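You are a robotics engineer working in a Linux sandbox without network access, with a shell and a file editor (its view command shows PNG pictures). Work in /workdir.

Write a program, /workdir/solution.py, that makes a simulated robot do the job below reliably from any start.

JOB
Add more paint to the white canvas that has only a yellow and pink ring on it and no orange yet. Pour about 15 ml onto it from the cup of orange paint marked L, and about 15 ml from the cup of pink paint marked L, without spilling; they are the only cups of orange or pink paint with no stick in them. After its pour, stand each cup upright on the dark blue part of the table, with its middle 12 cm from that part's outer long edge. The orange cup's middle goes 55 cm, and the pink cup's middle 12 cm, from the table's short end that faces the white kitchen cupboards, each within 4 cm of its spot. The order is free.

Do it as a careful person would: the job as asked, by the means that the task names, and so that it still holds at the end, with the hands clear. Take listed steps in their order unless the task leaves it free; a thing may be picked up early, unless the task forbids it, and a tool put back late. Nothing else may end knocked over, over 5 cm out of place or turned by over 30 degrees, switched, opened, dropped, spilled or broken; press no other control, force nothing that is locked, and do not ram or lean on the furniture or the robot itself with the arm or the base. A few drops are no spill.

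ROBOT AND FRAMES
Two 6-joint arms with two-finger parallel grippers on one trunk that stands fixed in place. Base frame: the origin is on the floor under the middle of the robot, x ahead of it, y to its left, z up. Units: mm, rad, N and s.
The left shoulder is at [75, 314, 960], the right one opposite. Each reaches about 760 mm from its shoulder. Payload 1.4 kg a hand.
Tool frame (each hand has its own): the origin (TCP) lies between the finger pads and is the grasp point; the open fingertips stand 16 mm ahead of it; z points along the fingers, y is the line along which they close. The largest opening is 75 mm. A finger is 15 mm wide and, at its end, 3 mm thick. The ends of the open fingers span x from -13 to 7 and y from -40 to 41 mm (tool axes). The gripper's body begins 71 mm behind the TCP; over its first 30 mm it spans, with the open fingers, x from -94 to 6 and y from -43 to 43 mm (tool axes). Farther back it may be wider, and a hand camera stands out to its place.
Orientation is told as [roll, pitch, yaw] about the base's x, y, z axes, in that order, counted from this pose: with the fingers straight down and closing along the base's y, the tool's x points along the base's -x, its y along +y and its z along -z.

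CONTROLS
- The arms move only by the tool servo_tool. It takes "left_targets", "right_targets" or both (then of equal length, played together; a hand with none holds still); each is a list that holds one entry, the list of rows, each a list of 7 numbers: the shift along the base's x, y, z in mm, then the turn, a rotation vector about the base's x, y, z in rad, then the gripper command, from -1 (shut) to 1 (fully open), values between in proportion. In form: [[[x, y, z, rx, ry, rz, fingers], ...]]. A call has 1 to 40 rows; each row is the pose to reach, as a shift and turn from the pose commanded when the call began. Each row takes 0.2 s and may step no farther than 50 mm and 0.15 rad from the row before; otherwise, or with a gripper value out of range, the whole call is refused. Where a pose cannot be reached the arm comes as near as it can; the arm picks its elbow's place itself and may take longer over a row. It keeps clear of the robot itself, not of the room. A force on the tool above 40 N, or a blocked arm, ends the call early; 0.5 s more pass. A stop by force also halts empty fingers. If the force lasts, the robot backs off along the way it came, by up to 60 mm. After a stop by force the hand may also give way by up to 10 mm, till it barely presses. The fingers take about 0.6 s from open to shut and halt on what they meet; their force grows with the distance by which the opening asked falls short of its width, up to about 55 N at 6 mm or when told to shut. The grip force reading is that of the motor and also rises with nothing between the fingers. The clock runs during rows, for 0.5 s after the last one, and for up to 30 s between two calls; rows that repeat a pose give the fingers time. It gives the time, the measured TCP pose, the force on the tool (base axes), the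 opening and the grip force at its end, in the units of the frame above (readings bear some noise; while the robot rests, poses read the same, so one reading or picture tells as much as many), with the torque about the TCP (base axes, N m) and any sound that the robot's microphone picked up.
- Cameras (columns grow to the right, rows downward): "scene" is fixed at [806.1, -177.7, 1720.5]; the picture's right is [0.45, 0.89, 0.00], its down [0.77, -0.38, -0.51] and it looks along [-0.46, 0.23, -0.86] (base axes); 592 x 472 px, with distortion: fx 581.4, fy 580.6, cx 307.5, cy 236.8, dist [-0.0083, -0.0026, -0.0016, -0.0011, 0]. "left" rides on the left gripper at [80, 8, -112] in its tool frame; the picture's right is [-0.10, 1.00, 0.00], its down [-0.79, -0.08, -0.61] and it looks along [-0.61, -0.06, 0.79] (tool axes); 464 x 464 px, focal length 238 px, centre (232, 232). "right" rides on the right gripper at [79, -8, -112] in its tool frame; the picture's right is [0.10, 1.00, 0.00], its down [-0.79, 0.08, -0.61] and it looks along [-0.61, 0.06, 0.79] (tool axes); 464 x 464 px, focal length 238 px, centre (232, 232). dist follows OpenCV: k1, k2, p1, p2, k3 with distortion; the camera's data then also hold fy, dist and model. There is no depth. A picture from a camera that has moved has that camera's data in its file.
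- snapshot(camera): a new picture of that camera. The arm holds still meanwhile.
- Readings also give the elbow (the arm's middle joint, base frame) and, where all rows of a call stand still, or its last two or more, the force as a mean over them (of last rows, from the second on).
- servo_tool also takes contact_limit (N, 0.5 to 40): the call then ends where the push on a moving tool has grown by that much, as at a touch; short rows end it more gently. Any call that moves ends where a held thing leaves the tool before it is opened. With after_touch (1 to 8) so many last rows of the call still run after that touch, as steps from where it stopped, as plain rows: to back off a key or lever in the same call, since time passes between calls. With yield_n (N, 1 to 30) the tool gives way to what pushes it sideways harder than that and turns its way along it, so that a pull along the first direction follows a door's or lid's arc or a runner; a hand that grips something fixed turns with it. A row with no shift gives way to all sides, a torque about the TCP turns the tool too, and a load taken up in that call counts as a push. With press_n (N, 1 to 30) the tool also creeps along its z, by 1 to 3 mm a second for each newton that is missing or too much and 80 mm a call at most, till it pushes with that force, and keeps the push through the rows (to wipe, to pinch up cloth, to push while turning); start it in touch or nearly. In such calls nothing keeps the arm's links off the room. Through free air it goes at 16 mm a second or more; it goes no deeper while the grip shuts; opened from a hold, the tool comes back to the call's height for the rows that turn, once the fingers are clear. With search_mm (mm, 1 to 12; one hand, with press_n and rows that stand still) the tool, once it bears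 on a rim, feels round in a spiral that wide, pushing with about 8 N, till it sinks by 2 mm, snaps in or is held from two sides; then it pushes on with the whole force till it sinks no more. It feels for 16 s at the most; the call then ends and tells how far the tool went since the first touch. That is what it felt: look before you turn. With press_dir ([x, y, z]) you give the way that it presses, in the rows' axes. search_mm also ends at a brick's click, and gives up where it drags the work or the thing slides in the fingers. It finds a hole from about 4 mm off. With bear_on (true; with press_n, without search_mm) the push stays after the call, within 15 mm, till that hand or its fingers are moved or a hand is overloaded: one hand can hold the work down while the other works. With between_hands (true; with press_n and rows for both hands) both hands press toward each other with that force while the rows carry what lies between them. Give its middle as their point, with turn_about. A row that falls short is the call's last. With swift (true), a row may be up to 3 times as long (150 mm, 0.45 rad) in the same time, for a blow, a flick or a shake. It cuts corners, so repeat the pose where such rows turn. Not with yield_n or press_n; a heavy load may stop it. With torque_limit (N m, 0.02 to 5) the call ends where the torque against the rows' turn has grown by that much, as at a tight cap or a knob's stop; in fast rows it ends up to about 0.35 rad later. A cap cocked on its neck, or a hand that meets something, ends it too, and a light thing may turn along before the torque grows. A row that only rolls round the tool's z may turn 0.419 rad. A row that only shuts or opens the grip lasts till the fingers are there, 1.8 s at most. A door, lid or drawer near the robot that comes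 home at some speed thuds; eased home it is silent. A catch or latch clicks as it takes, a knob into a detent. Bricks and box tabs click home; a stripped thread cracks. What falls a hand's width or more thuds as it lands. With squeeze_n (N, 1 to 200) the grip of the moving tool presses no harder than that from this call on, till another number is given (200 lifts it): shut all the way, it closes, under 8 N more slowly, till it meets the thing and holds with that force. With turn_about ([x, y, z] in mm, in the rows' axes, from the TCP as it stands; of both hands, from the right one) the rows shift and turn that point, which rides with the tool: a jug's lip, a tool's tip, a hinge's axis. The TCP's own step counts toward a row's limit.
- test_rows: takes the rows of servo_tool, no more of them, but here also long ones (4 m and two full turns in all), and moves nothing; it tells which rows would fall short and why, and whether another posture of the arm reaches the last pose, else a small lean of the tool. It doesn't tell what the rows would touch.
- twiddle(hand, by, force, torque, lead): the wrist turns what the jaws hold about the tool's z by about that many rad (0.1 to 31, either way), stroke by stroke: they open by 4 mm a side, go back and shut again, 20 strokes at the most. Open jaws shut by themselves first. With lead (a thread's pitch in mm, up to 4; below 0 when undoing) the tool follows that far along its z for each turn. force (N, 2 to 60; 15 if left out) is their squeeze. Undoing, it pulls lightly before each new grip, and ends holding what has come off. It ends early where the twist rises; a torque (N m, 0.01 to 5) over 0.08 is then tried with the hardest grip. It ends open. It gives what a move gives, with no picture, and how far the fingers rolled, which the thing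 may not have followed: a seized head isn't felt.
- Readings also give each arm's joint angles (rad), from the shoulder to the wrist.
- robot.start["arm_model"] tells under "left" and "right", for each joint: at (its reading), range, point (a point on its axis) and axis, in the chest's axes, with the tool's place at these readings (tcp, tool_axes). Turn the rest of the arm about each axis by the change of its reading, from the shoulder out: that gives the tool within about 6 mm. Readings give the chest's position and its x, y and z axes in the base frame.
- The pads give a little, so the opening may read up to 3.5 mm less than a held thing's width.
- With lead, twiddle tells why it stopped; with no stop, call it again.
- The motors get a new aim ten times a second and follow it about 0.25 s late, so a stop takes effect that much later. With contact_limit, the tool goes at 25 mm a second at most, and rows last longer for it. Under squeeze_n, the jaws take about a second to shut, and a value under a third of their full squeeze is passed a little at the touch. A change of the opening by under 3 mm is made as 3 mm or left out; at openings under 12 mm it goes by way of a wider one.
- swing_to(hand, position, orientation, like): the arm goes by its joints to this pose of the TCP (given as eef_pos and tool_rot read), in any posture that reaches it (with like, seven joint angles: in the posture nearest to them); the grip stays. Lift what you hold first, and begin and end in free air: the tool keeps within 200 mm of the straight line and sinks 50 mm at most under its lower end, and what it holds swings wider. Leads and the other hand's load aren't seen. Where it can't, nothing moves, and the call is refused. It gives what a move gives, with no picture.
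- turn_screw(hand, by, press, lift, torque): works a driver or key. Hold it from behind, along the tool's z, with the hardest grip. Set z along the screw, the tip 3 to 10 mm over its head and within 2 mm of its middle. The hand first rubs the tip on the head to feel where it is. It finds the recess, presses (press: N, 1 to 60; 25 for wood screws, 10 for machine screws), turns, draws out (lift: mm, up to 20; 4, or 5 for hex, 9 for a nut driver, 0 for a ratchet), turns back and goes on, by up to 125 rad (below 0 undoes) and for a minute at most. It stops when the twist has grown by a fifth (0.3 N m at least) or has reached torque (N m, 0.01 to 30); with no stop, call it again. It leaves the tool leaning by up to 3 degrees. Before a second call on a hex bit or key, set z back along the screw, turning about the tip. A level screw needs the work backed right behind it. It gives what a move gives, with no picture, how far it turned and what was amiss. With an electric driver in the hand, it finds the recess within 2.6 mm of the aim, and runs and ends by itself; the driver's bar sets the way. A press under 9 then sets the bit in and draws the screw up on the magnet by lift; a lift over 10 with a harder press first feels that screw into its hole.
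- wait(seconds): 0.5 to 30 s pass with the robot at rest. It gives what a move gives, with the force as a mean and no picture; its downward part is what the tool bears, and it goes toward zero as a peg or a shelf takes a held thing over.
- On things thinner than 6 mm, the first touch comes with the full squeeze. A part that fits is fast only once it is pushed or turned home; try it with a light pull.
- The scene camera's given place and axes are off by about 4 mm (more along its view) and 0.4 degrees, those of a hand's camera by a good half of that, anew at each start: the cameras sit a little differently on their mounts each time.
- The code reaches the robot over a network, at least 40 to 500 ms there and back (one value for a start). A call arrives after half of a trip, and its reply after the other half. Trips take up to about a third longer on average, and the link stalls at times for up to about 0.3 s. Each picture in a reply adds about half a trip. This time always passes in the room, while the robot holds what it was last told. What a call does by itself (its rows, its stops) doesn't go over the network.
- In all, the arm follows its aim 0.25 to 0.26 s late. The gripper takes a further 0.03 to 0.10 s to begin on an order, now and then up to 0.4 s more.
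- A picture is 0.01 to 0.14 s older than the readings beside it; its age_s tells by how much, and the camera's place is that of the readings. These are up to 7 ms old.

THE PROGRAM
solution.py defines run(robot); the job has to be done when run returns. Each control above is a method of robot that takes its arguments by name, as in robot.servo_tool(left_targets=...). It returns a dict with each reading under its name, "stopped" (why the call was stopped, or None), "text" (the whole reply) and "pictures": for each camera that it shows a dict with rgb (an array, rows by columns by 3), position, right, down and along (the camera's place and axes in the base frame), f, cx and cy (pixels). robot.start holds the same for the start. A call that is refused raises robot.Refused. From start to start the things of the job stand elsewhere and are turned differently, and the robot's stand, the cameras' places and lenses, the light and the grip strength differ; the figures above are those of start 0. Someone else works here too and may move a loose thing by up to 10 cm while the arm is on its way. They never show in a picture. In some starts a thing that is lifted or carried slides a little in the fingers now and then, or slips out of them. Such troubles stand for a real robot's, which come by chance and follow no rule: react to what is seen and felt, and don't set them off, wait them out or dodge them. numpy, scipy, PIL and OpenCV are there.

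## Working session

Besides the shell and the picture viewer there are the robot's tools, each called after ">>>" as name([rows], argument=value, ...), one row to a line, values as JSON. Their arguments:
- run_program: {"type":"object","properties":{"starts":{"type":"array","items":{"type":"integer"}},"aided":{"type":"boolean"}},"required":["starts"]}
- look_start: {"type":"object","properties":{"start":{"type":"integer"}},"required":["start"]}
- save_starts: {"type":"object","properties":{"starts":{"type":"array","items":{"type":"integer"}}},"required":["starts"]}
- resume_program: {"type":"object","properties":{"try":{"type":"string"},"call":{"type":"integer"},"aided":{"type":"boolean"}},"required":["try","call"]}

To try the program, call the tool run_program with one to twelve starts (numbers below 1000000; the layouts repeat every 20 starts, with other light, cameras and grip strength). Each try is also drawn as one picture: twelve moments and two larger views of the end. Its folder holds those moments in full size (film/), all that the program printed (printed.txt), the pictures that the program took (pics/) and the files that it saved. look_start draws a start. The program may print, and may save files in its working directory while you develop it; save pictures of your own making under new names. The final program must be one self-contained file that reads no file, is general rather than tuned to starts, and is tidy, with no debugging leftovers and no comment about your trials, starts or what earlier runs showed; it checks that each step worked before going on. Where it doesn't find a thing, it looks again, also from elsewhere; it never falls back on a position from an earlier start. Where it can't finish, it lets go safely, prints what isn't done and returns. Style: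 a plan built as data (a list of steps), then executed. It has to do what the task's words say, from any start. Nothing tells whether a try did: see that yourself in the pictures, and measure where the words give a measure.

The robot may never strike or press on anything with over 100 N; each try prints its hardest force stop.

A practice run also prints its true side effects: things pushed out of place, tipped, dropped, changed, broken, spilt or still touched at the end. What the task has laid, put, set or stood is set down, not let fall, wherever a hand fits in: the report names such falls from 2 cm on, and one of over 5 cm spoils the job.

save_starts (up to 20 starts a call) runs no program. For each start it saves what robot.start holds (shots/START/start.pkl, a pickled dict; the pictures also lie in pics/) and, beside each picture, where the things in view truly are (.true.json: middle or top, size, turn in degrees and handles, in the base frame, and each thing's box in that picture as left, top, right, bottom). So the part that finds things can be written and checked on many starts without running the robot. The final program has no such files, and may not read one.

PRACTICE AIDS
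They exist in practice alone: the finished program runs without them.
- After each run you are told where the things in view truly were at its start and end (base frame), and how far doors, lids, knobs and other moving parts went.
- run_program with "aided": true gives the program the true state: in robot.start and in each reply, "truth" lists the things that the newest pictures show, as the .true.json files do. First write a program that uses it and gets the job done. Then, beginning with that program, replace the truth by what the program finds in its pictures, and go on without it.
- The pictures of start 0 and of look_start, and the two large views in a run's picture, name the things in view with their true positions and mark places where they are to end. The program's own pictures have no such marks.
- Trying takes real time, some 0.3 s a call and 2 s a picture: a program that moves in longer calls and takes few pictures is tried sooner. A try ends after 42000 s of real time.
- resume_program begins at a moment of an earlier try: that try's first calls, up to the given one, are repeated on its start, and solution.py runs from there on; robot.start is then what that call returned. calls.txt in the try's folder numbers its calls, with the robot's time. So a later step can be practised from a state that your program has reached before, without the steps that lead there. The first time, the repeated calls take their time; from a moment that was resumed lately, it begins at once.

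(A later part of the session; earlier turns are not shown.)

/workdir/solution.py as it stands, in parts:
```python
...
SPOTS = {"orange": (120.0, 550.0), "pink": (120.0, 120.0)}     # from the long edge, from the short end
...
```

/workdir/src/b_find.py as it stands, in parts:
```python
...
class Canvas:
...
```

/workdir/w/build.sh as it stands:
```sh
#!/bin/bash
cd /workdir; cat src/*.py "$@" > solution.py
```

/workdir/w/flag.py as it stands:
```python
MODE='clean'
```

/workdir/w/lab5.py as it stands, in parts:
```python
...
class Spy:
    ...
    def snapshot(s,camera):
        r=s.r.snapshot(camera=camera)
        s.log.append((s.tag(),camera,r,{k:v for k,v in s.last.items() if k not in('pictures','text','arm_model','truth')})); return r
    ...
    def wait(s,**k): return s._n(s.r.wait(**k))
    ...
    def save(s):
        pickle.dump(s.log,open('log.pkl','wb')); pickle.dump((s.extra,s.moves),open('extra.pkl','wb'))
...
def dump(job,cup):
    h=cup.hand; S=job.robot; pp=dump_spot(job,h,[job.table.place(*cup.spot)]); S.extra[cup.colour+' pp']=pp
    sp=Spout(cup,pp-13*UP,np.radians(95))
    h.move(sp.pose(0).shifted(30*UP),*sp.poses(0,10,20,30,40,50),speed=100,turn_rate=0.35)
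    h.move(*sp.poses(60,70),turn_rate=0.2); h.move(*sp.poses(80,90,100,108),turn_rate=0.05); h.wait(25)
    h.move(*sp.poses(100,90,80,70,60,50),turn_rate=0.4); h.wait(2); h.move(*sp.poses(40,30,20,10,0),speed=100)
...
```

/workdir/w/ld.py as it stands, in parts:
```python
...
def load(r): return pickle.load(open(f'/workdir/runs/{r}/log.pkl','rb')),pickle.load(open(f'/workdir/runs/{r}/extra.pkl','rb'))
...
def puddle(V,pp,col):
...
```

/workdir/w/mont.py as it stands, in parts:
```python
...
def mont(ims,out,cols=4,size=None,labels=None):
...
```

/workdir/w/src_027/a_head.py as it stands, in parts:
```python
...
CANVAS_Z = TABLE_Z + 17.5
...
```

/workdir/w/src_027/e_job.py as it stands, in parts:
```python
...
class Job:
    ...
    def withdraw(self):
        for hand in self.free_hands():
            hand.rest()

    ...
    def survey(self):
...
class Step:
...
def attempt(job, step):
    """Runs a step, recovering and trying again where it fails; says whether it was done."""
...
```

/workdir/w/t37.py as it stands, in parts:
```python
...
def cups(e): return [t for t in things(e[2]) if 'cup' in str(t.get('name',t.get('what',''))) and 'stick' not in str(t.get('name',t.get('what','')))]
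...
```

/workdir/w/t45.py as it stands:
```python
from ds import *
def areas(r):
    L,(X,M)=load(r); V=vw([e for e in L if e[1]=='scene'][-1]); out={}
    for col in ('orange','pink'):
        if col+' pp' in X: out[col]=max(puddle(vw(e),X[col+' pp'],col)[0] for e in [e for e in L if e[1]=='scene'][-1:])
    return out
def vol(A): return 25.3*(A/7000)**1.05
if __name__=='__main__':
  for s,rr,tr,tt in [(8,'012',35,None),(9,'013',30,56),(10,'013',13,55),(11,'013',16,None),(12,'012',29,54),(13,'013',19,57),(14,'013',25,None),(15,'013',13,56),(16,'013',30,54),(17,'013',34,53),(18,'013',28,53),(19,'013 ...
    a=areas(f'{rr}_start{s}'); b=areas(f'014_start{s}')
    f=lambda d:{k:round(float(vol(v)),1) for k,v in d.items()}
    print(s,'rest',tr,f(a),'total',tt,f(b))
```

View /workdir/w/o.png

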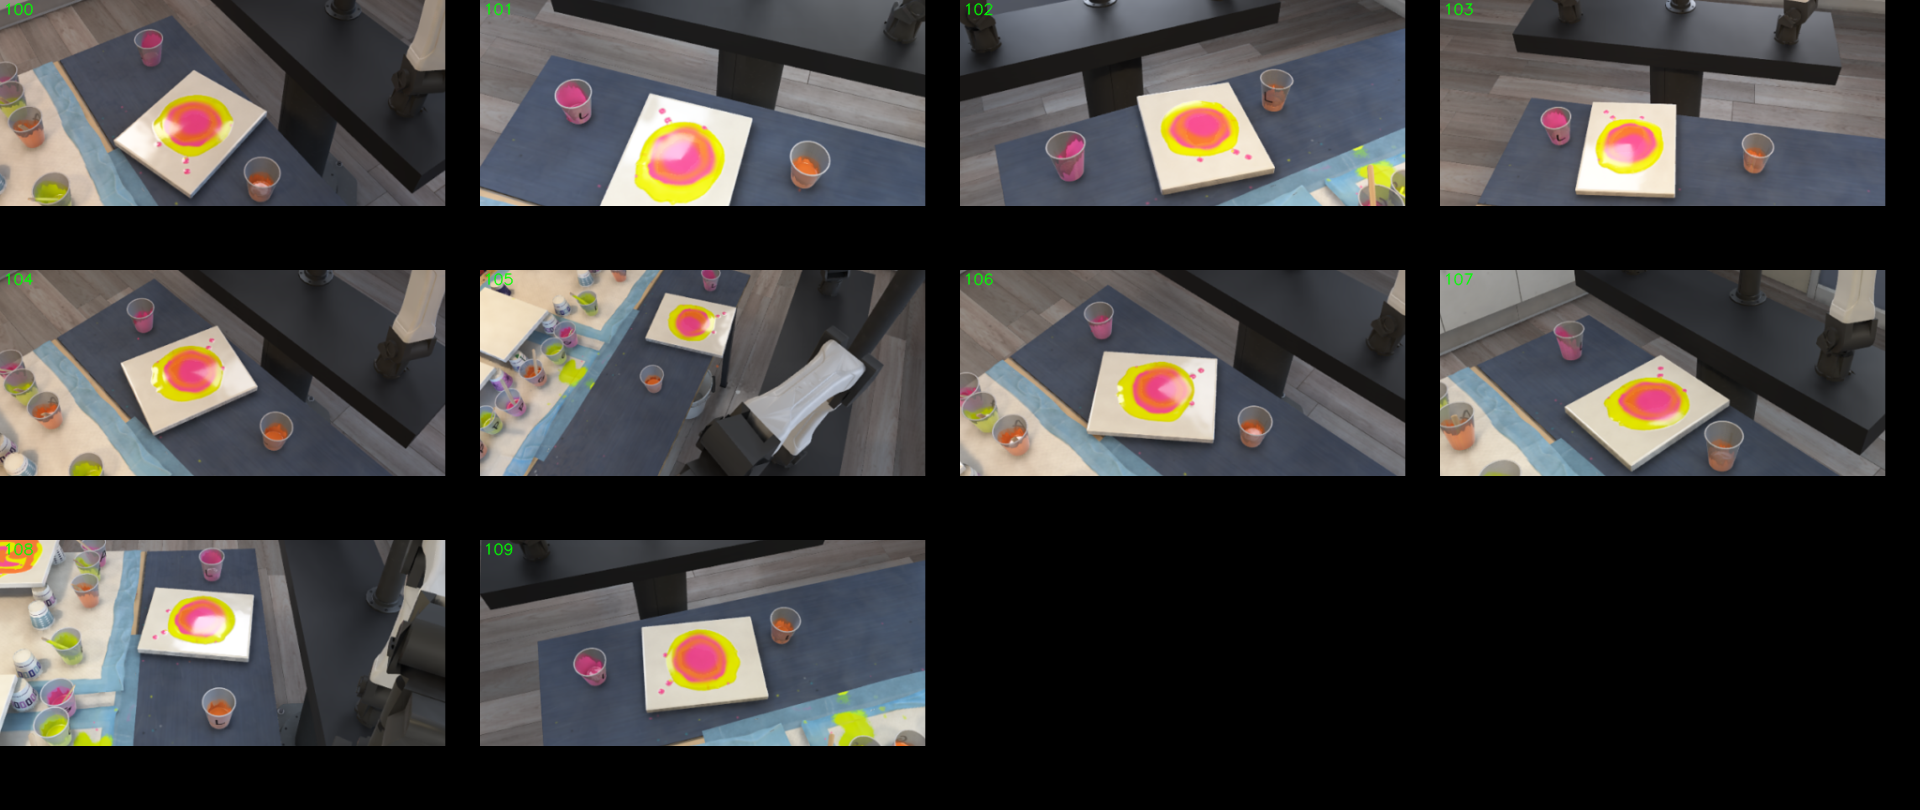

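```bash
cd /workdir && python - <<'E'
import pickle
d=pickle.load(open('shots/0/start.pkl','rb'))
pts={s:[list(map(float,d['arm_model'][s]['point'][0]))] for s in ('left','right')}
open('w/lab9.py','w').write('''

# ======== lab: empty both cups on the table to measure what they hold
PTS=%r
def run(robot):
    S=Spy(robot)
    try:
        st=dict(robot.wait(seconds=0.5)); st['pictures']={c:robot.snapshot(camera=c)['pictures'][c] for c in ('left','right')}
        st['arm_model']={s:{'point':p} for s,p in PTS.items()}; S.start=st
        job=Job(S); job.withdraw(); t=S.snapshot('scene')['truth']; t=t['things'] if isinstance(t,dict) else t
        c=[x for x in t if x['name'].startswith('ring')][0]['centre']; job.canvas=Canvas(np.array([c[0],c[1],CANVAS_Z]),0.0)
        job.survey()
        for col,cup in job.cups.items():
            if attempt(job,Step('pick',Job.pick_up,col)): dump(job,cup); attempt(job,Step('stand',Job.stand,col))
        job.withdraw(); S.snapshot('scene')
    finally: S.save()
'''%pts)
E
echo "MODE='total'" > w/flag.py; w/build.sh w/lab5.py w/lab9.py w/flag.py && python -c "import solution"
```

```text
(no output)
```

>>> resume_program(try="028_start100", call=194, aided=true)

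```text
start 100: the program ran to its end; ended at 574 s after 93 calls; force stops 0; side effects: spilled 21 ml or g; something was spilt; picture: runs/029_start100/film.png
truly, at the start (base frame, mm): paint cup middle [477.0, 344.0, 835.0], turned -130.0 degrees; ring patterned canvas middle [435.0, 79.0, 809.0], turned -71.0 degrees; paint cup middle [500.0, -218.0, 835.0], turned 141.0 degrees; paint cup middle [722.0, -228.0, 837.0], turned -90.0 degrees; pink-tipped cup-a stirring stick middle [736.0, -225.0, 854.0], turned -168.0 degrees; paint cup middle [728.0, -163.0, 837.0], turned -90.0 degrees; yellow-tipped cup-a stirring stick middle [735.0, -148.0, 856.0], turned -114.0 degrees; paint cup middle [720.0, -77.0, 837.0], turned -90.0 degrees; orange-tipped cup-a stirring stick middle [725.0, -61.0, 856.0], turned -108.0 degrees
truly, at the end (base frame, mm): paint cup middle [404.0, 272.0, 835.0], turned -133.0 degrees; ring patterned canvas middle [435.0, 79.0, 809.0], turned -71.0 degrees; paint cup middle [407.0, -152.0, 835.0], turned 153.0 degrees
```

>>> resume_program(try="028_start101", call=187, aided=true)

```text
start 101: the program ran to its end; ended at 628 s after 93 calls; force stops 0; side effects: spilled 25 ml or g; something was spilt; picture: runs/030_start101/film.png
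truly, at the start (base frame, mm): paint cup middle [506.0, 137.0, 835.0], turned 155.0 degrees; ring patterned canvas middle [454.0, -39.0, 809.0], turned 91.0 degrees; paint cup middle [492.0, -241.0, 835.0], turned -146.0 degrees; paint cup middle [722.0, -328.0, 837.0], turned -90.0 degrees; paint cup middle [728.0, -263.0, 837.0], turned -90.0 degrees; paint cup middle [721.0, 203.0, 837.0], turned -90.0 degrees; paint cup middle [720.0, -177.0, 837.0], turned -90.0 degrees; paint cup middle [723.0, 136.0, 837.0], turned -90.0 degrees; paint cup middle [756.0, 458.0, 837.0], turned -90.0 degrees; paint cup middle [747.0, 530.0, 837.0], turned -90.0 degrees; orange-tipped cup-p stirring stick middle [760.0, 537.0, 854.0], turned -150.0 degrees
truly, at the end (base frame, mm): paint cup middle [415.0, 172.0, 835.0], turned 158.0 degrees; ring patterned canvas middle [454.0, -39.0, 809.0], turned 91.0 degrees; pouring table top [746.0, 234.0, 800.0], turned -90.0 degrees; paint cup middle [406.0, -258.0, 835.0], turned -146.0 degrees
```

>>> resume_program(try="028_start102", call=188, aided=true)

```text
start 102: the program ran to its end; ended at 594 s after 92 calls; force stops 0; side effects: spilled 23 ml or g; something was spilt; picture: runs/031_start102/film.png
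truly, at the start (base frame, mm): paint cup middle [579.0, 236.0, 835.0], turned -9.0 degrees; ring patterned canvas middle [471.0, 40.0, 808.0], turned -101.0 degrees; paint cup middle [580.0, -195.0, 835.0], turned 34.0 degrees; pink-tipped cup-g stirring stick middle [758.0, 189.0, 854.0], turned -12.0 degrees; paint cup middle [771.0, 253.0, 837.0], turned -90.0 degrees; paint cup middle [773.0, 186.0, 837.0], turned -90.0 degrees; paint cup middle [778.0, 441.0, 837.0], turned -90.0 degrees; paint cup middle [770.0, -127.0, 837.0], turned -90.0 degrees; pink-tipped cup-p stirring stick middle [790.0, 428.0, 856.0], turned 132.0 degrees; orange-tipped cup-a stirring stick middle [775.0, -111.0, 856.0], turned -108.0 degrees; yellow-tipped cup-p stirring stick middle [794.0, 499.0, 854.0], turned 36.0 degrees
truly, at the end (base frame, mm): paint cup middle [452.0, 216.0, 835.0], turned -13.0 degrees; ring patterned canvas middle [471.0, 40.0, 808.0], turned -101.0 degrees; pouring table top [796.0, 284.0, 800.0], turned -90.0 degrees; paint cup middle [461.0, -210.0, 835.0], turned 38.0 degrees
```

>>> resume_program(try="028_start103", call=189, aided=true)

```text
start 103: the program ran to its end; ended at 623 s after 94 calls; force stops 0; side effects: spilled 23 ml or g; something was spilt; picture: runs/032_start103/film.png
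truly, at the start (base frame, mm): paint cup middle [531.0, 330.0, 835.0], turned -165.0 degrees; ring patterned canvas middle [454.0, -49.0, 808.0], turned 97.0 degrees; paint cup middle [588.0, -278.0, 835.0], turned 177.0 degrees; paint cup middle [772.0, -278.0, 837.0], turned -90.0 degrees; pink-tipped cup-a stirring stick middle [786.0, -275.0, 854.0], turned -168.0 degrees; paint cup middle [778.0, -213.0, 837.0], turned -90.0 degrees; yellow-tipped cup-a stirring stick middle [785.0, -198.0, 856.0], turned -114.0 degrees; paint cup middle [770.0, -127.0, 837.0], turned -90.0 degrees; orange-tipped cup-a stirring stick middle [775.0, -111.0, 856.0], turned -108.0 degrees
truly, at the end (base frame, mm): paint cup middle [458.0, 225.0, 835.0], turned 179.0 degrees; ring patterned canvas middle [454.0, -49.0, 808.0], turned 97.0 degrees; pouring table top [796.0, 284.0, 800.0], turned -90.0 degrees; paint cup middle [453.0, -213.0, 835.0], turned -169.0 degrees
```

>>> resume_program(try="028_start104", call=195, aided=true)

```text
start 104: the program ran to its end; ended at 595 s after 99 calls; force stops 0; side effects: spilled 21 ml or g; something was spilt; picture: runs/033_start104/film.png
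truly, at the start (base frame, mm): paint cup middle [492.0, 294.0, 835.0], turned 82.0 degrees; ring patterned canvas middle [383.0, -11.0, 809.0], turned 74.0 degrees; pouring table top [696.0, 284.0, 800.0], turned -90.0 degrees; paint cup middle [467.0, -193.0, 835.0], turned 8.0 degrees; paint cup middle [672.0, -278.0, 837.0], turned -90.0 degrees; pink-tipped cup-a stirring stick middle [686.0, -275.0, 854.0], turned -168.0 degrees; paint cup middle [678.0, -213.0, 837.0], turned -90.0 degrees; yellow-tipped cup-a stirring stick middle [685.0, -198.0, 856.0], turned -114.0 degrees; paint cup middle [670.0, -127.0, 837.0], turned -90.0 degrees; orange-tipped cup-a stirring stick middle [675.0, -111.0, 856.0], turned -108.0 degrees; plastic tumbler middle [681.0, 660.0, 838.0], turned -90.0 degrees; paint cup middle [681.0, 339.0, 837.0], turned -90.0 degrees; paper cup middle [782.0, -128.0, 831.0], turned -80.0 degrees; orange-tipped cup-g stirring stick middle [684.0, 323.0, 856.0], turned 99.0 degrees; paper cup middle [775.0, -63.0, 831.0], turned -90.0 degrees
truly, at the end (base frame, mm): paint cup middle [350.0, 224.0, 835.0], turned 36.0 degrees; ring patterned canvas middle [383.0, -11.0, 809.0], turned 74.0 degrees; pouring table top [696.0, 284.0, 800.0], turned -90.0 degrees; paint cup middle [360.0, -212.0, 835.0], turned 46.0 degrees
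```

>>> resume_program(try="028_start105", call=193, aided=true)

```text
start 105: the program ran to its end; ended at 679 s after 93 calls; force stops 0; side effects: spilled 25 ml or g; something was spilt; picture: runs/034_start105/film.png
truly, at the start (base frame, mm): paint cup middle [523.0, 281.0, 835.0], turned -2.0 degrees; ring patterned canvas middle [443.0, -27.0, 808.0], turned 97.0 degrees; pouring table top [796.0, 284.0, 800.0], turned -90.0 degrees; paint cup middle [587.0, -257.0, 835.0], turned -65.0 degrees; paint cup middle [772.0, -278.0, 837.0], turned -90.0 degrees; pink-tipped cup-a stirring stick middle [786.0, -275.0, 854.0], turned -168.0 degrees; paint cup middle [778.0, -213.0, 837.0], turned -90.0 degrees; paint cup middle [770.0, -127.0, 837.0], turned -90.0 degrees; orange-tipped cup-a stirring stick middle [775.0, -111.0, 856.0], turned -108.0 degrees
truly, at the end (base frame, mm): paint cup middle [456.0, 222.0, 835.0], turned -12.0 degrees; ring patterned canvas middle [443.0, -27.0, 808.0], turned 97.0 degrees; pouring table top [796.0, 284.0, 800.0], turned -90.0 degrees; paint cup middle [453.0, -215.0, 835.0], turned -66.0 degrees
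```

>>> resume_program(try="028_start106", call=178, aided=true)

```text
start 106: the program ran to its end; ended at 586 s after 91 calls; force stops 0; side effects: spilled 28 ml or g; something was spilt; picture: runs/035_start106/film.png
truly, at the start (base frame, mm): paint cup middle [519.0, 295.0, 835.0], turned -126.0 degrees; ring patterned canvas middle [456.0, -3.0, 810.0], turned 37.0 degrees; pouring table top [746.0, 284.0, 800.0], turned -90.0 degrees; paint cup middle [547.0, -277.0, 835.0], turned 6.0 degrees; paint cup middle [722.0, -278.0, 837.0], turned -90.0 degrees; pink-tipped cup-a stirring stick middle [736.0, -275.0, 854.0], turned -168.0 degrees; paint cup middle [728.0, -213.0, 837.0], turned -90.0 degrees; yellow-tipped cup-a stirring stick middle [735.0, -198.0, 856.0], turned -114.0 degrees; paint cup middle [720.0, -127.0, 837.0], turned -90.0 degrees; orange-tipped cup-a stirring stick middle [725.0, -111.0, 856.0], turned -108.0 degrees; pink-tipped cup-p stirring stick middle [740.0, 428.0, 856.0], turned 132.0 degrees
truly, at the end (base frame, mm): paint cup middle [404.0, 208.0, 835.0], turned -141.0 degrees; ring patterned canvas middle [456.0, -3.0, 810.0], turned 37.0 degrees; pouring table top [746.0, 284.0, 800.0], turned -90.0 degrees; paint cup middle [406.0, -218.0, 835.0], turned 14.0 degrees
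```

>>> resume_program(try="028_start107", call=187, aided=true)

```text
start 107: the program ran to its end; ended at 611 s after 98 calls; force stops 0; side effects: spilled 26 ml or g; something was spilt; picture: runs/036_start107/film.png
truly, at the start (base frame, mm): paint cup middle [480.0, 308.0, 835.0], turned -68.0 degrees; ring patterned canvas middle [363.0, 86.0, 808.0], turned 89.0 degrees; paint cup middle [429.0, -218.0, 835.0], turned -122.0 degrees; paint cup middle [672.0, -228.0, 837.0], turned -90.0 degrees; paint cup middle [678.0, -163.0, 837.0], turned -90.0 degrees; yellow-tipped cup-a stirring stick middle [685.0, -148.0, 856.0], turned -114.0 degrees; paint cup middle [670.0, -77.0, 837.0], turned -90.0 degrees; orange-tipped cup-a stirring stick middle [675.0, -61.0, 856.0], turned -108.0 degrees; orange-tipped cup-g stirring stick middle [684.0, 373.0, 856.0], turned 99.0 degrees
truly, at the end (base frame, mm): paint cup middle [364.0, 275.0, 835.0], turned -108.0 degrees; ring patterned canvas middle [363.0, 86.0, 808.0], turned 89.0 degrees; pouring table top [696.0, 334.0, 800.0], turned -90.0 degrees; paint cup middle [363.0, -162.0, 835.0], turned -74.0 degrees
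```

>>> resume_program(try="028_start108", call=181, aided=true)

```text
start 108: the program ran to its end; ended at 663 s after 102 calls; force stops 0; side effects: spilled 26 ml or g; something was spilt; picture: runs/037_start108/film.png
truly, at the start (base frame, mm): paint cup middle [496.0, 364.0, 835.0], turned -174.0 degrees; ring patterned canvas middle [396.0, 9.0, 809.0], turned -98.0 degrees; paint cup middle [475.0, -218.0, 835.0], turned -175.0 degrees; paint cup middle [672.0, -228.0, 837.0], turned -90.0 degrees; pink-tipped cup-a stirring stick middle [686.0, -225.0, 854.0], turned -168.0 degrees; paint cup middle [678.0, -163.0, 837.0], turned -90.0 degrees; yellow-tipped cup-a stirring stick middle [685.0, -148.0, 856.0], turned -114.0 degrees; paint cup middle [670.0, -77.0, 837.0], turned -90.0 degrees; orange-tipped cup-a stirring stick middle [675.0, -61.0, 856.0], turned -108.0 degrees; paint cup middle [678.0, 491.0, 837.0], turned -90.0 degrees; pink-tipped cup-p stirring stick middle [690.0, 478.0, 856.0], turned 132.0 degrees; paper cup middle [794.0, -251.0, 831.0], turned -90.0 degrees; plastic tumbler middle [681.0, 710.0, 838.0], turned -90.0 degrees; paint cup middle [681.0, 389.0, 837.0], turned -90.0 degrees; orange-tipped cup-g stirring stick middle [684.0, 373.0, 856.0], turned 99.0 degrees; paper cup middle [782.0, -78.0, 831.0], turned -80.0 degrees
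truly, at the end (base frame, mm): paint cup middle [360.0, 268.0, 835.0], turned 146.0 degrees; ring patterned canvas middle [396.0, 9.0, 809.0], turned -98.0 degrees; paint cup middle [358.0, -159.0, 835.0], turned -127.0 degrees
```

>>> resume_program(try="028_start109", call=180, aided=true)

```text
start 109: the program ran to its end; ended at 593 s after 93 calls; force stops 0; side effects: spilled 24 ml or g; something was spilt; picture: runs/038_start109/film.png
truly, at the start (base frame, mm): paint cup middle [477.0, 257.0, 835.0], turned 67.0 degrees; ring patterned canvas middle [434.0, 23.0, 808.0], turned 172.0 degrees; pouring table top [746.0, 284.0, 800.0], turned -90.0 degrees; paint cup middle [576.0, -222.0, 835.0], turned -153.0 degrees; paint cup middle [721.0, 253.0, 837.0], turned -90.0 degrees; pink-tipped cup-g stirring stick middle [708.0, 189.0, 854.0], turned -12.0 degrees; orange-tipped cup-g stirring stick middle [734.0, 323.0, 856.0], turned 99.0 degrees; paint cup middle [731.0, 339.0, 837.0], turned -90.0 degrees; paint cup middle [728.0, -213.0, 837.0], turned -90.0 degrees; paint cup middle [723.0, 186.0, 837.0], turned -90.0 degrees; paint cup middle [728.0, 441.0, 837.0], turned -90.0 degrees; paint cup middle [720.0, -127.0, 837.0], turned -90.0 degrees; orange-tipped cup-a stirring stick middle [725.0, -111.0, 856.0], turned -108.0 degrees; yellow-tipped cup-p stirring stick middle [744.0, 499.0, 854.0], turned 36.0 degrees; paint cup middle [756.0, 508.0, 837.0], turned -90.0 degrees; paper cup middle [814.0, 316.0, 831.0], turned -82.0 degrees
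truly, at the end (base frame, mm): paint cup middle [408.0, 215.0, 835.0], turned 61.0 degrees; ring patterned canvas middle [434.0, 23.0, 808.0], turned 172.0 degrees; pouring table top [746.0, 284.0, 800.0], turned -90.0 degrees; paint cup middle [405.0, -205.0, 835.0], turned -143.0 degrees
```

>>> run_program(starts=[100,101,102,103,104,105,106,107,108,109], aided=true)

```text
start 100: the program ran to its end; ended at 220 s after 95 calls; force stops 0; side effects: spilled 52 ml or g; something was spilt; picture: runs/039_start100/film.png
truly, at the start (base frame, mm): paint cup middle [477.0, 344.0, 835.0], turned -130.0 degrees; ring patterned canvas middle [435.0, 79.0, 809.0], turned -71.0 degrees; paint cup middle [500.0, -218.0, 835.0], turned 141.0 degrees; paint cup middle [722.0, -228.0, 837.0], turned -90.0 degrees; pink-tipped cup-a stirring stick middle [736.0, -225.0, 854.0], turned -168.0 degrees; paint cup middle [728.0, -163.0, 837.0], turned -90.0 degrees; yellow-tipped cup-a stirring stick middle [735.0, -148.0, 856.0], turned -114.0 degrees; paint cup middle [720.0, -77.0, 837.0], turned -90.0 degrees; orange-tipped cup-a stirring stick middle [725.0, -61.0, 856.0], turned -108.0 degrees
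truly, at the end (base frame, mm): paint cup middle [404.0, 273.0, 835.0], turned -137.0 degrees; ring patterned canvas middle [435.0, 79.0, 809.0], turned -71.0 degrees; paint cup middle [407.0, -155.0, 835.0], turned 153.0 degrees

start 101: the program ran to its end; ended at 249 s after 96 calls; force stops 0; side effects: spilled 54 ml or g; something was spilt; picture: runs/039_start101/film.png
truly, at the start (base frame, mm): paint cup middle [506.0, 137.0, 835.0], turned 155.0 degrees; ring patterned canvas middle [454.0, -39.0, 809.0], turned 91.0 degrees; paint cup middle [492.0, -241.0, 835.0], turned -146.0 degrees; paint cup middle [722.0, -328.0, 837.0], turned -90.0 degrees; paint cup middle [728.0, -263.0, 837.0], turned -90.0 degrees; paint cup middle [721.0, 203.0, 837.0], turned -90.0 degrees; paint cup middle [720.0, -177.0, 837.0], turned -90.0 degrees; paint cup middle [723.0, 136.0, 837.0], turned -90.0 degrees; paint cup middle [756.0, 458.0, 837.0], turned -90.0 degrees; paint cup middle [747.0, 530.0, 837.0], turned -90.0 degrees; orange-tipped cup-p stirring stick middle [760.0, 537.0, 854.0], turned -150.0 degrees
truly, at the end (base frame, mm): paint cup middle [414.0, 170.0, 835.0], turned 156.0 degrees; ring patterned canvas middle [454.0, -39.0, 809.0], turned 91.0 degrees; pouring table top [746.0, 234.0, 800.0], turned -90.0 degrees; paint cup middle [407.0, -256.0, 835.0], turned -146.0 degrees

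start 102: the program ran to its end; ended at 236 s after 94 calls; force stops 0; side effects: spilled 53 ml or g; something was spilt; picture: runs/039_start102/film.png
truly, at the start (base frame, mm): paint cup middle [579.0, 236.0, 835.0], turned -9.0 degrees; ring patterned canvas middle [471.0, 40.0, 808.0], turned -101.0 degrees; paint cup middle [580.0, -195.0, 835.0], turned 34.0 degrees; pink-tipped cup-g stirring stick middle [758.0, 189.0, 854.0], turned -12.0 degrees; paint cup middle [771.0, 253.0, 837.0], turned -90.0 degrees; paint cup middle [773.0, 186.0, 837.0], turned -90.0 degrees; paint cup middle [778.0, 441.0, 837.0], turned -90.0 degrees; paint cup middle [770.0, -127.0, 837.0], turned -90.0 degrees; pink-tipped cup-p stirring stick middle [790.0, 428.0, 856.0], turned 132.0 degrees; orange-tipped cup-a stirring stick middle [775.0, -111.0, 856.0], turned -108.0 degrees; yellow-tipped cup-p stirring stick middle [794.0, 499.0, 854.0], turned 36.0 degrees
truly, at the end (base frame, mm): paint cup middle [456.0, 218.0, 835.0], turned -13.0 degrees; ring patterned canvas middle [471.0, 40.0, 808.0], turned -101.0 degrees; pouring table top [796.0, 284.0, 800.0], turned -90.0 degrees; paint cup middle [464.0, -207.0, 835.0], turned 37.0 degrees

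start 103: the program ran to its end; ended at 239 s after 94 calls; force stops 0; side effects: spilled 53 ml or g; something was spilt; picture: runs/039_start103/film.png
truly, at the start (base frame, mm): paint cup middle [531.0, 330.0, 835.0], turned -165.0 degrees; ring patterned canvas middle [454.0, -49.0, 808.0], turned 97.0 degrees; paint cup middle [588.0, -278.0, 835.0], turned 177.0 degrees; paint cup middle [772.0, -278.0, 837.0], turned -90.0 degrees; pink-tipped cup-a stirring stick middle [786.0, -275.0, 854.0], turned -168.0 degrees; paint cup middle [778.0, -213.0, 837.0], turned -90.0 degrees; yellow-tipped cup-a stirring stick middle [785.0, -198.0, 856.0], turned -114.0 degrees; paint cup middle [770.0, -127.0, 837.0], turned -90.0 degrees; orange-tipped cup-a stirring stick middle [775.0, -111.0, 856.0], turned -108.0 degrees
truly, at the end (base frame, mm): paint cup middle [458.0, 225.0, 835.0], turned 180.0 degrees; ring patterned canvas middle [454.0, -49.0, 808.0], turned 97.0 degrees; pouring table top [796.0, 284.0, 800.0], turned -90.0 degrees; paint cup middle [452.0, -213.0, 835.0], turned -170.0 degrees

start 104: the program ran to its end; ended at 228 s after 96 calls; force stops 0; side effects: spilled 52 ml or g; something was spilt; picture: runs/039_start104/film.png
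truly, at the start (base frame, mm): paint cup middle [492.0, 294.0, 835.0], turned 82.0 degrees; ring patterned canvas middle [383.0, -11.0, 809.0], turned 74.0 degrees; pouring table top [696.0, 284.0, 800.0], turned -90.0 degrees; paint cup middle [467.0, -193.0, 835.0], turned 8.0 degrees; paint cup middle [672.0, -278.0, 837.0], turned -90.0 degrees; pink-tipped cup-a stirring stick middle [686.0, -275.0, 854.0], turned -168.0 degrees; paint cup middle [678.0, -213.0, 837.0], turned -90.0 degrees; yellow-tipped cup-a stirring stick middle [685.0, -198.0, 856.0], turned -114.0 degrees; paint cup middle [670.0, -127.0, 837.0], turned -90.0 degrees; orange-tipped cup-a stirring stick middle [675.0, -111.0, 856.0], turned -108.0 degrees; plastic tumbler middle [681.0, 660.0, 838.0], turned -90.0 degrees; paint cup middle [681.0, 339.0, 837.0], turned -90.0 degrees; paper cup middle [782.0, -128.0, 831.0], turned -80.0 degrees; orange-tipped cup-g stirring stick middle [684.0, 323.0, 856.0], turned 99.0 degrees; paper cup middle [775.0, -63.0, 831.0], turned -90.0 degrees
truly, at the end (base frame, mm): paint cup middle [363.0, 226.0, 835.0], turned 36.0 degrees; ring patterned canvas middle [383.0, -11.0, 809.0], turned 74.0 degrees; pouring table top [696.0, 284.0, 800.0], turned -90.0 degrees; paint cup middle [362.0, -213.0, 835.0], turned 44.0 degrees

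start 105: the program ran to its end; ended at 258 s after 97 calls; force stops 0; side effects: spilled 53 ml or g; something was spilt; picture: runs/039_start105/film.png
truly, at the start (base frame, mm): paint cup middle [523.0, 281.0, 835.0], turned -2.0 degrees; ring patterned canvas middle [443.0, -27.0, 808.0], turned 97.0 degrees; pouring table top [796.0, 284.0, 800.0], turned -90.0 degrees; paint cup middle [587.0, -257.0, 835.0], turned -65.0 degrees; paint cup middle [772.0, -278.0, 837.0], turned -90.0 degrees; pink-tipped cup-a stirring stick middle [786.0, -275.0, 854.0], turned -168.0 degrees; paint cup middle [778.0, -213.0, 837.0], turned -90.0 degrees; paint cup middle [770.0, -127.0, 837.0], turned -90.0 degrees; orange-tipped cup-a stirring stick middle [775.0, -111.0, 856.0], turned -108.0 degrees
truly, at the end (base frame, mm): paint cup middle [456.0, 228.0, 835.0], turned -10.0 degrees; ring patterned canvas middle [443.0, -27.0, 808.0], turned 97.0 degrees; pouring table top [796.0, 284.0, 800.0], turned -90.0 degrees; paint cup middle [452.0, -211.0, 835.0], turned -63.0 degrees

start 106: the program ran to its end; ended at 242 s after 96 calls; force stops 0; side effects: spilled 58 ml or g; something was spilt; picture: runs/039_start106/film.png
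truly, at the start (base frame, mm): paint cup middle [519.0, 295.0, 835.0], turned -126.0 degrees; ring patterned canvas middle [456.0, -3.0, 810.0], turned 37.0 degrees; pouring table top [746.0, 284.0, 800.0], turned -90.0 degrees; paint cup middle [547.0, -277.0, 835.0], turned 6.0 degrees; paint cup middle [722.0, -278.0, 837.0], turned -90.0 degrees; pink-tipped cup-a stirring stick middle [736.0, -275.0, 854.0], turned -168.0 degrees; paint cup middle [728.0, -213.0, 837.0], turned -90.0 degrees; yellow-tipped cup-a stirring stick middle [735.0, -198.0, 856.0], turned -114.0 degrees; paint cup middle [720.0, -127.0, 837.0], turned -90.0 degrees; orange-tipped cup-a stirring stick middle [725.0, -111.0, 856.0], turned -108.0 degrees; pink-tipped cup-p stirring stick middle [740.0, 428.0, 856.0], turned 132.0 degrees
truly, at the end (base frame, mm): paint cup middle [406.0, 207.0, 835.0], turned -141.0 degrees; ring patterned canvas middle [456.0, -3.0, 810.0], turned 37.0 degrees; pouring table top [746.0, 284.0, 800.0], turned -90.0 degrees; paint cup middle [410.0, -218.0, 835.0], turned 16.0 degrees

start 107: the program ran to its end; ended at 247 s after 101 calls; force stops 0; side effects: spilled 58 ml or g; something was spilt; picture: runs/039_start107/film.png
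truly, at the start (base frame, mm): paint cup middle [480.0, 308.0, 835.0], turned -68.0 degrees; ring patterned canvas middle [363.0, 86.0, 808.0], turned 89.0 degrees; paint cup middle [429.0, -218.0, 835.0], turned -122.0 degrees; paint cup middle [672.0, -228.0, 837.0], turned -90.0 degrees; paint cup middle [678.0, -163.0, 837.0], turned -90.0 degrees; yellow-tipped cup-a stirring stick middle [685.0, -148.0, 856.0], turned -114.0 degrees; paint cup middle [670.0, -77.0, 837.0], turned -90.0 degrees; orange-tipped cup-a stirring stick middle [675.0, -61.0, 856.0], turned -108.0 degrees; orange-tipped cup-g stirring stick middle [684.0, 373.0, 856.0], turned 99.0 degrees
truly, at the end (base frame, mm): paint cup middle [359.0, 277.0, 835.0], turned -129.0 degrees; ring patterned canvas middle [363.0, 86.0, 808.0], turned 89.0 degrees; paint cup middle [367.0, -163.0, 835.0], turned -76.0 degrees

start 108: the program ran to its end; ended at 260 s after 98 calls; force stops 0; side effects: spilled 59 ml or g; something was spilt; picture: runs/039_start108/film.png
truly, at the start (base frame, mm): paint cup middle [496.0, 364.0, 835.0], turned -174.0 degrees; ring patterned canvas middle [396.0, 9.0, 809.0], turned -98.0 degrees; paint cup middle [475.0, -218.0, 835.0], turned -175.0 degrees; paint cup middle [672.0, -228.0, 837.0], turned -90.0 degrees; pink-tipped cup-a stirring stick middle [686.0, -225.0, 854.0], turned -168.0 degrees; paint cup middle [678.0, -163.0, 837.0], turned -90.0 degrees; yellow-tipped cup-a stirring stick middle [685.0, -148.0, 856.0], turned -114.0 degrees; paint cup middle [670.0, -77.0, 837.0], turned -90.0 degrees; orange-tipped cup-a stirring stick middle [675.0, -61.0, 856.0], turned -108.0 degrees; paint cup middle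 [678.0, 491.0, 837.0], turned -90.0 degrees; pink-tipped cup-p stirring stick middle [690.0, 478.0, 856.0], turned 132.0 degrees; paper cup middle [794.0, -251.0, 831.0], turned -90.0 degrees; plastic tumbler middle [681.0, 710.0, 838.0], turned -90.0 degrees; paint cup middle [681.0, 389.0, 837.0], turned -90.0 degrees; orange-tipped cup-g stirring stick middle [684.0, 373.0, 856.0], turned 99.0 degrees; paper cup middle [782.0, -78.0, 831.0], turned -80.0 degrees
truly, at the end (base frame, mm): paint cup middle [358.0, 268.0, 835.0], turned 121.0 degrees; ring patterned canvas middle [396.0, 9.0, 809.0], turned -98.0 degrees; paint cup middle [360.0, -163.0, 835.0], turned -129.0 degrees

start 109: the program ran to its end; ended at 239 s after 97 calls; force stops 0; side effects: spilled 56 ml or g; something was spilt; picture: runs/039_start109/film.png
truly, at the start (base frame, mm): paint cup middle [477.0, 257.0, 835.0], turned 67.0 degrees; ring patterned canvas middle [434.0, 23.0, 808.0], turned 172.0 degrees; pouring table top [746.0, 284.0, 800.0], turned -90.0 degrees; paint cup middle [576.0, -222.0, 835.0], turned -153.0 degrees; paint cup middle [721.0, 253.0, 837.0], turned -90.0 degrees; pink-tipped cup-g stirring stick middle [708.0, 189.0, 854.0], turned -12.0 degrees; orange-tipped cup-g stirring stick middle [734.0, 323.0, 856.0], turned 99.0 degrees; paint cup middle [731.0, 339.0, 837.0], turned -90.0 degrees; paint cup middle [728.0, -213.0, 837.0], turned -90.0 degrees; paint cup middle [723.0, 186.0, 837.0], turned -90.0 degrees; paint cup middle [728.0, 441.0, 837.0], turned -90.0 degrees; paint cup middle [720.0, -127.0, 837.0], turned -90.0 degrees; orange-tipped cup-a stirring stick middle [725.0, -111.0, 856.0], turned -108.0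 degrees; yellow-tipped cup-p stirring stick middle [744.0, 499.0, 854.0], turned 36.0 degrees; paint cup middle [756.0, 508.0, 837.0], turned -90.0 degrees; paper cup middle [814.0, 316.0, 831.0], turned -82.0 degrees
truly, at the end (base frame, mm): paint cup middle [410.0, 215.0, 835.0], turned 60.0 degrees; ring patterned canvas middle [434.0, 23.0, 808.0], turned 172.0 degrees; pouring table top [746.0, 284.0, 800.0], turned -90.0 degrees; paint cup middle [409.0, -205.0, 835.0], turned -144.0 degrees
```

```bash
cd /workdir && cp w/final_v1.py solution.py && md5sum solution.py && ls runs | tail -21 | tr '\n' ' '
```

```text
9ae2648c15ddac1b4163b6480080541c  solution.py
028_start109 029_start100 030_start101 031_start102 032_start103 033_start104 034_start105 035_start106 036_start107 037_start108 038_start109 039_start100 039_start101 039_start102 039_start103 039_start104 039_start105 039_start106 039_start107 039_start108 039_start109 
```

```bash
cd /workdir/w && md5sum ../solution.py final_v1.py && cat > t72.py <<'E'
exec(open('t45.py').read().split("if __name__")[0])
REST=dict(zip(range(100,110),(21,25,23,23,21,25,28,26,26,24))); TOT=dict(zip(range(100,110),(52,54,53,53,52,53,58,58,59,56))); ims=[];lab=[]
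for k,s in enumerate(REST):
    v=[]
    for r in ('%03d_start%d'%(29+k,s),'039_start%d'%s):
        a=areas(r); v.append(np.array([vol(a[c]) for c in SPOTS]))
        L,(X,M)=load(r); V=vw([e for e in L if e[1]=='scene'][-1])
        ims.append(np.hstack([puddle(V,X[c+' pp'],c)[1][...,::-1].astype(np.uint8) for c in SPOTS])); lab.append(r)
    print(s,'sum poured',TOT[s]-REST[s],'| rest',v[0],'sim',REST[s],'| total',v[1],'sim',TOT[s],'| poured',v[1]*TOT[s]/v[1].sum()-v[0]*REST[s]/v[0].sum())
mont(ims,'o.png',4,(400,200),lab)
E
python t72.py
```

```text
9ae2648c15ddac1b4163b6480080541c  ../solution.py
9ae2648c15ddac1b4163b6480080541c  final_v1.py
100 sum poured 31 | rest [ 7.5 11.8] sim 21 | total [16. 27.] sim 52 | poured [11.3 19.7]
101 sum poured 29 | rest [14.5 11.6] sim 25 | total [28.  26.3] sim 54 | poured [13.9 15.1]
102 sum poured 30 | rest [12.6 12.2] sim 23 | total [27.2 27.3] sim 53 | poured [14.8 15.2]
103 sum poured 30 | rest [12.8 12. ] sim 23 | total [25.9 27.9] sim 53 | poured [13.6 16.4]
104 sum poured 31 | rest [11.3 11. ] sim 21 | total [26.1 26.8] sim 52 | poured [15.1 15.9]
105 sum poured 28 | rest [11.7 14.2] sim 25 | total [26.3 27. ] sim 53 | poured [14.9 13.1]
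106 sum poured 30 | rest [13.  17.7] sim 28 | total [28.5 31.7] sim 58 | poured [15.6 14.4]
107 sum poured 32 | rest [10.9 14.3] sim 26 | total [19.6 29.8] sim 58 | poured [11.8 20.2]
108 sum poured 33 | rest [13.5 14.4] sim 26 | total [29.5 27.5] sim 59 | poured [17.9 15.1]
109 sum poured 32 | rest [13.5 12.4] sim 24 | total [26.8 29.9] sim 56 | poured [14. 18.]
```

View /workdir/w/o.png

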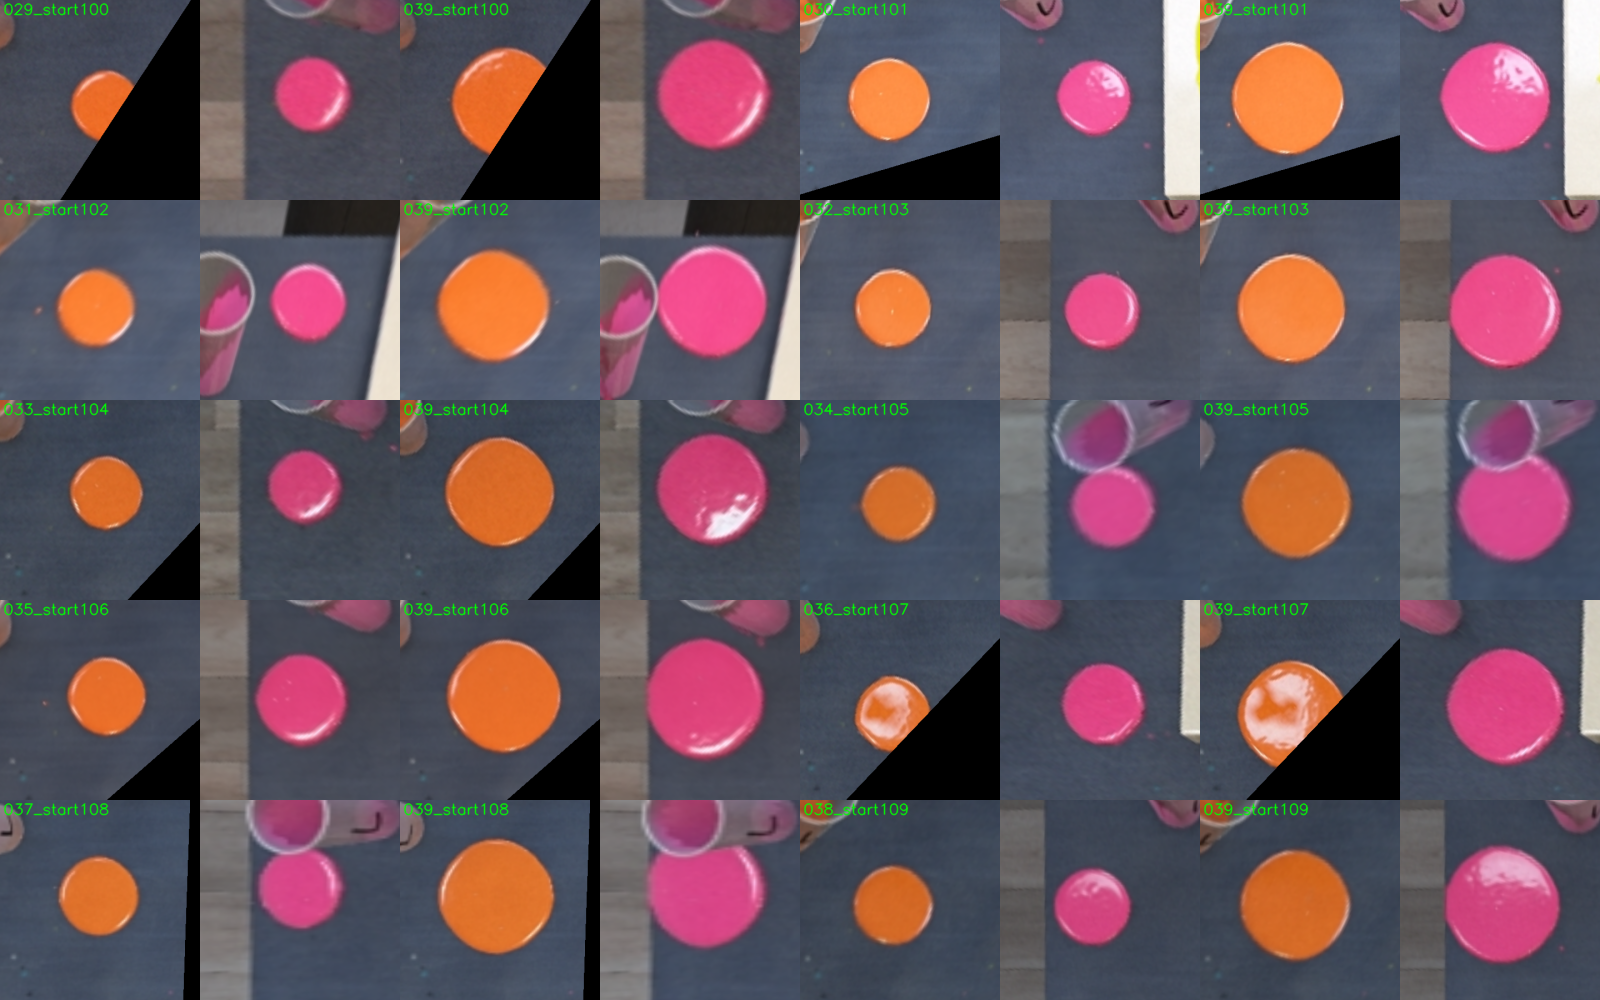

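>>> run_program(starts=[110], aided=false)

```text
start 110: the program ran to its end; ended at 375 s after 182 calls; force stops 0; side effects: none; picture: runs/040_start110/film.png
truly, at the start (base frame, mm): paint cup middle [506.0, 348.0, 835.0], turned 92.0 degrees; ring patterned canvas middle [414.0, 27.0, 808.0], turned -73.0 degrees; paint cup middle [639.0, -110.0, 837.0], turned 168.0 degrees; paint cup middle [722.0, -228.0, 837.0], turned -90.0 degrees; pink-tipped cup-a stirring stick middle [736.0, -225.0, 854.0], turned -168.0 degrees; paint cup middle [728.0, -163.0, 837.0], turned -90.0 degrees; yellow-tipped cup-a stirring stick middle [735.0, -148.0, 856.0], turned -114.0 degrees; paint cup middle [720.0, -77.0, 837.0], turned -90.0 degrees; orange-tipped cup-a stirring stick middle [725.0, -61.0, 856.0], turned -108.0 degrees
truly, at the end (base frame, mm): paint cup middle [401.0, 267.0, 835.0], turned 73.0 degrees; ring patterned canvas middle [414.0, 27.0, 808.0], turned -73.0 degrees; paint cup middle [412.0, -161.0, 835.0], turned 172.0 degrees
Poured about 15 ml of orange paint.
Poured about 15 ml of pink paint.
The orange cup stands 2 mm from its spot.
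The pink cup stands 8 mm from its spot.
The job is done.
```

```bash
md5sum /workdir/solution.py
```

```text
9ae2648c15ddac1b4163b6480080541c  /workdir/solution.py
```

```bash
md5sum /workdir/solution.py /workdir/w/final_v1.py
```

```text
9ae2648c15ddac1b4163b6480080541c  /workdir/solution.py
9ae2648c15ddac1b4163b6480080541c  /workdir/w/final_v1.py
```

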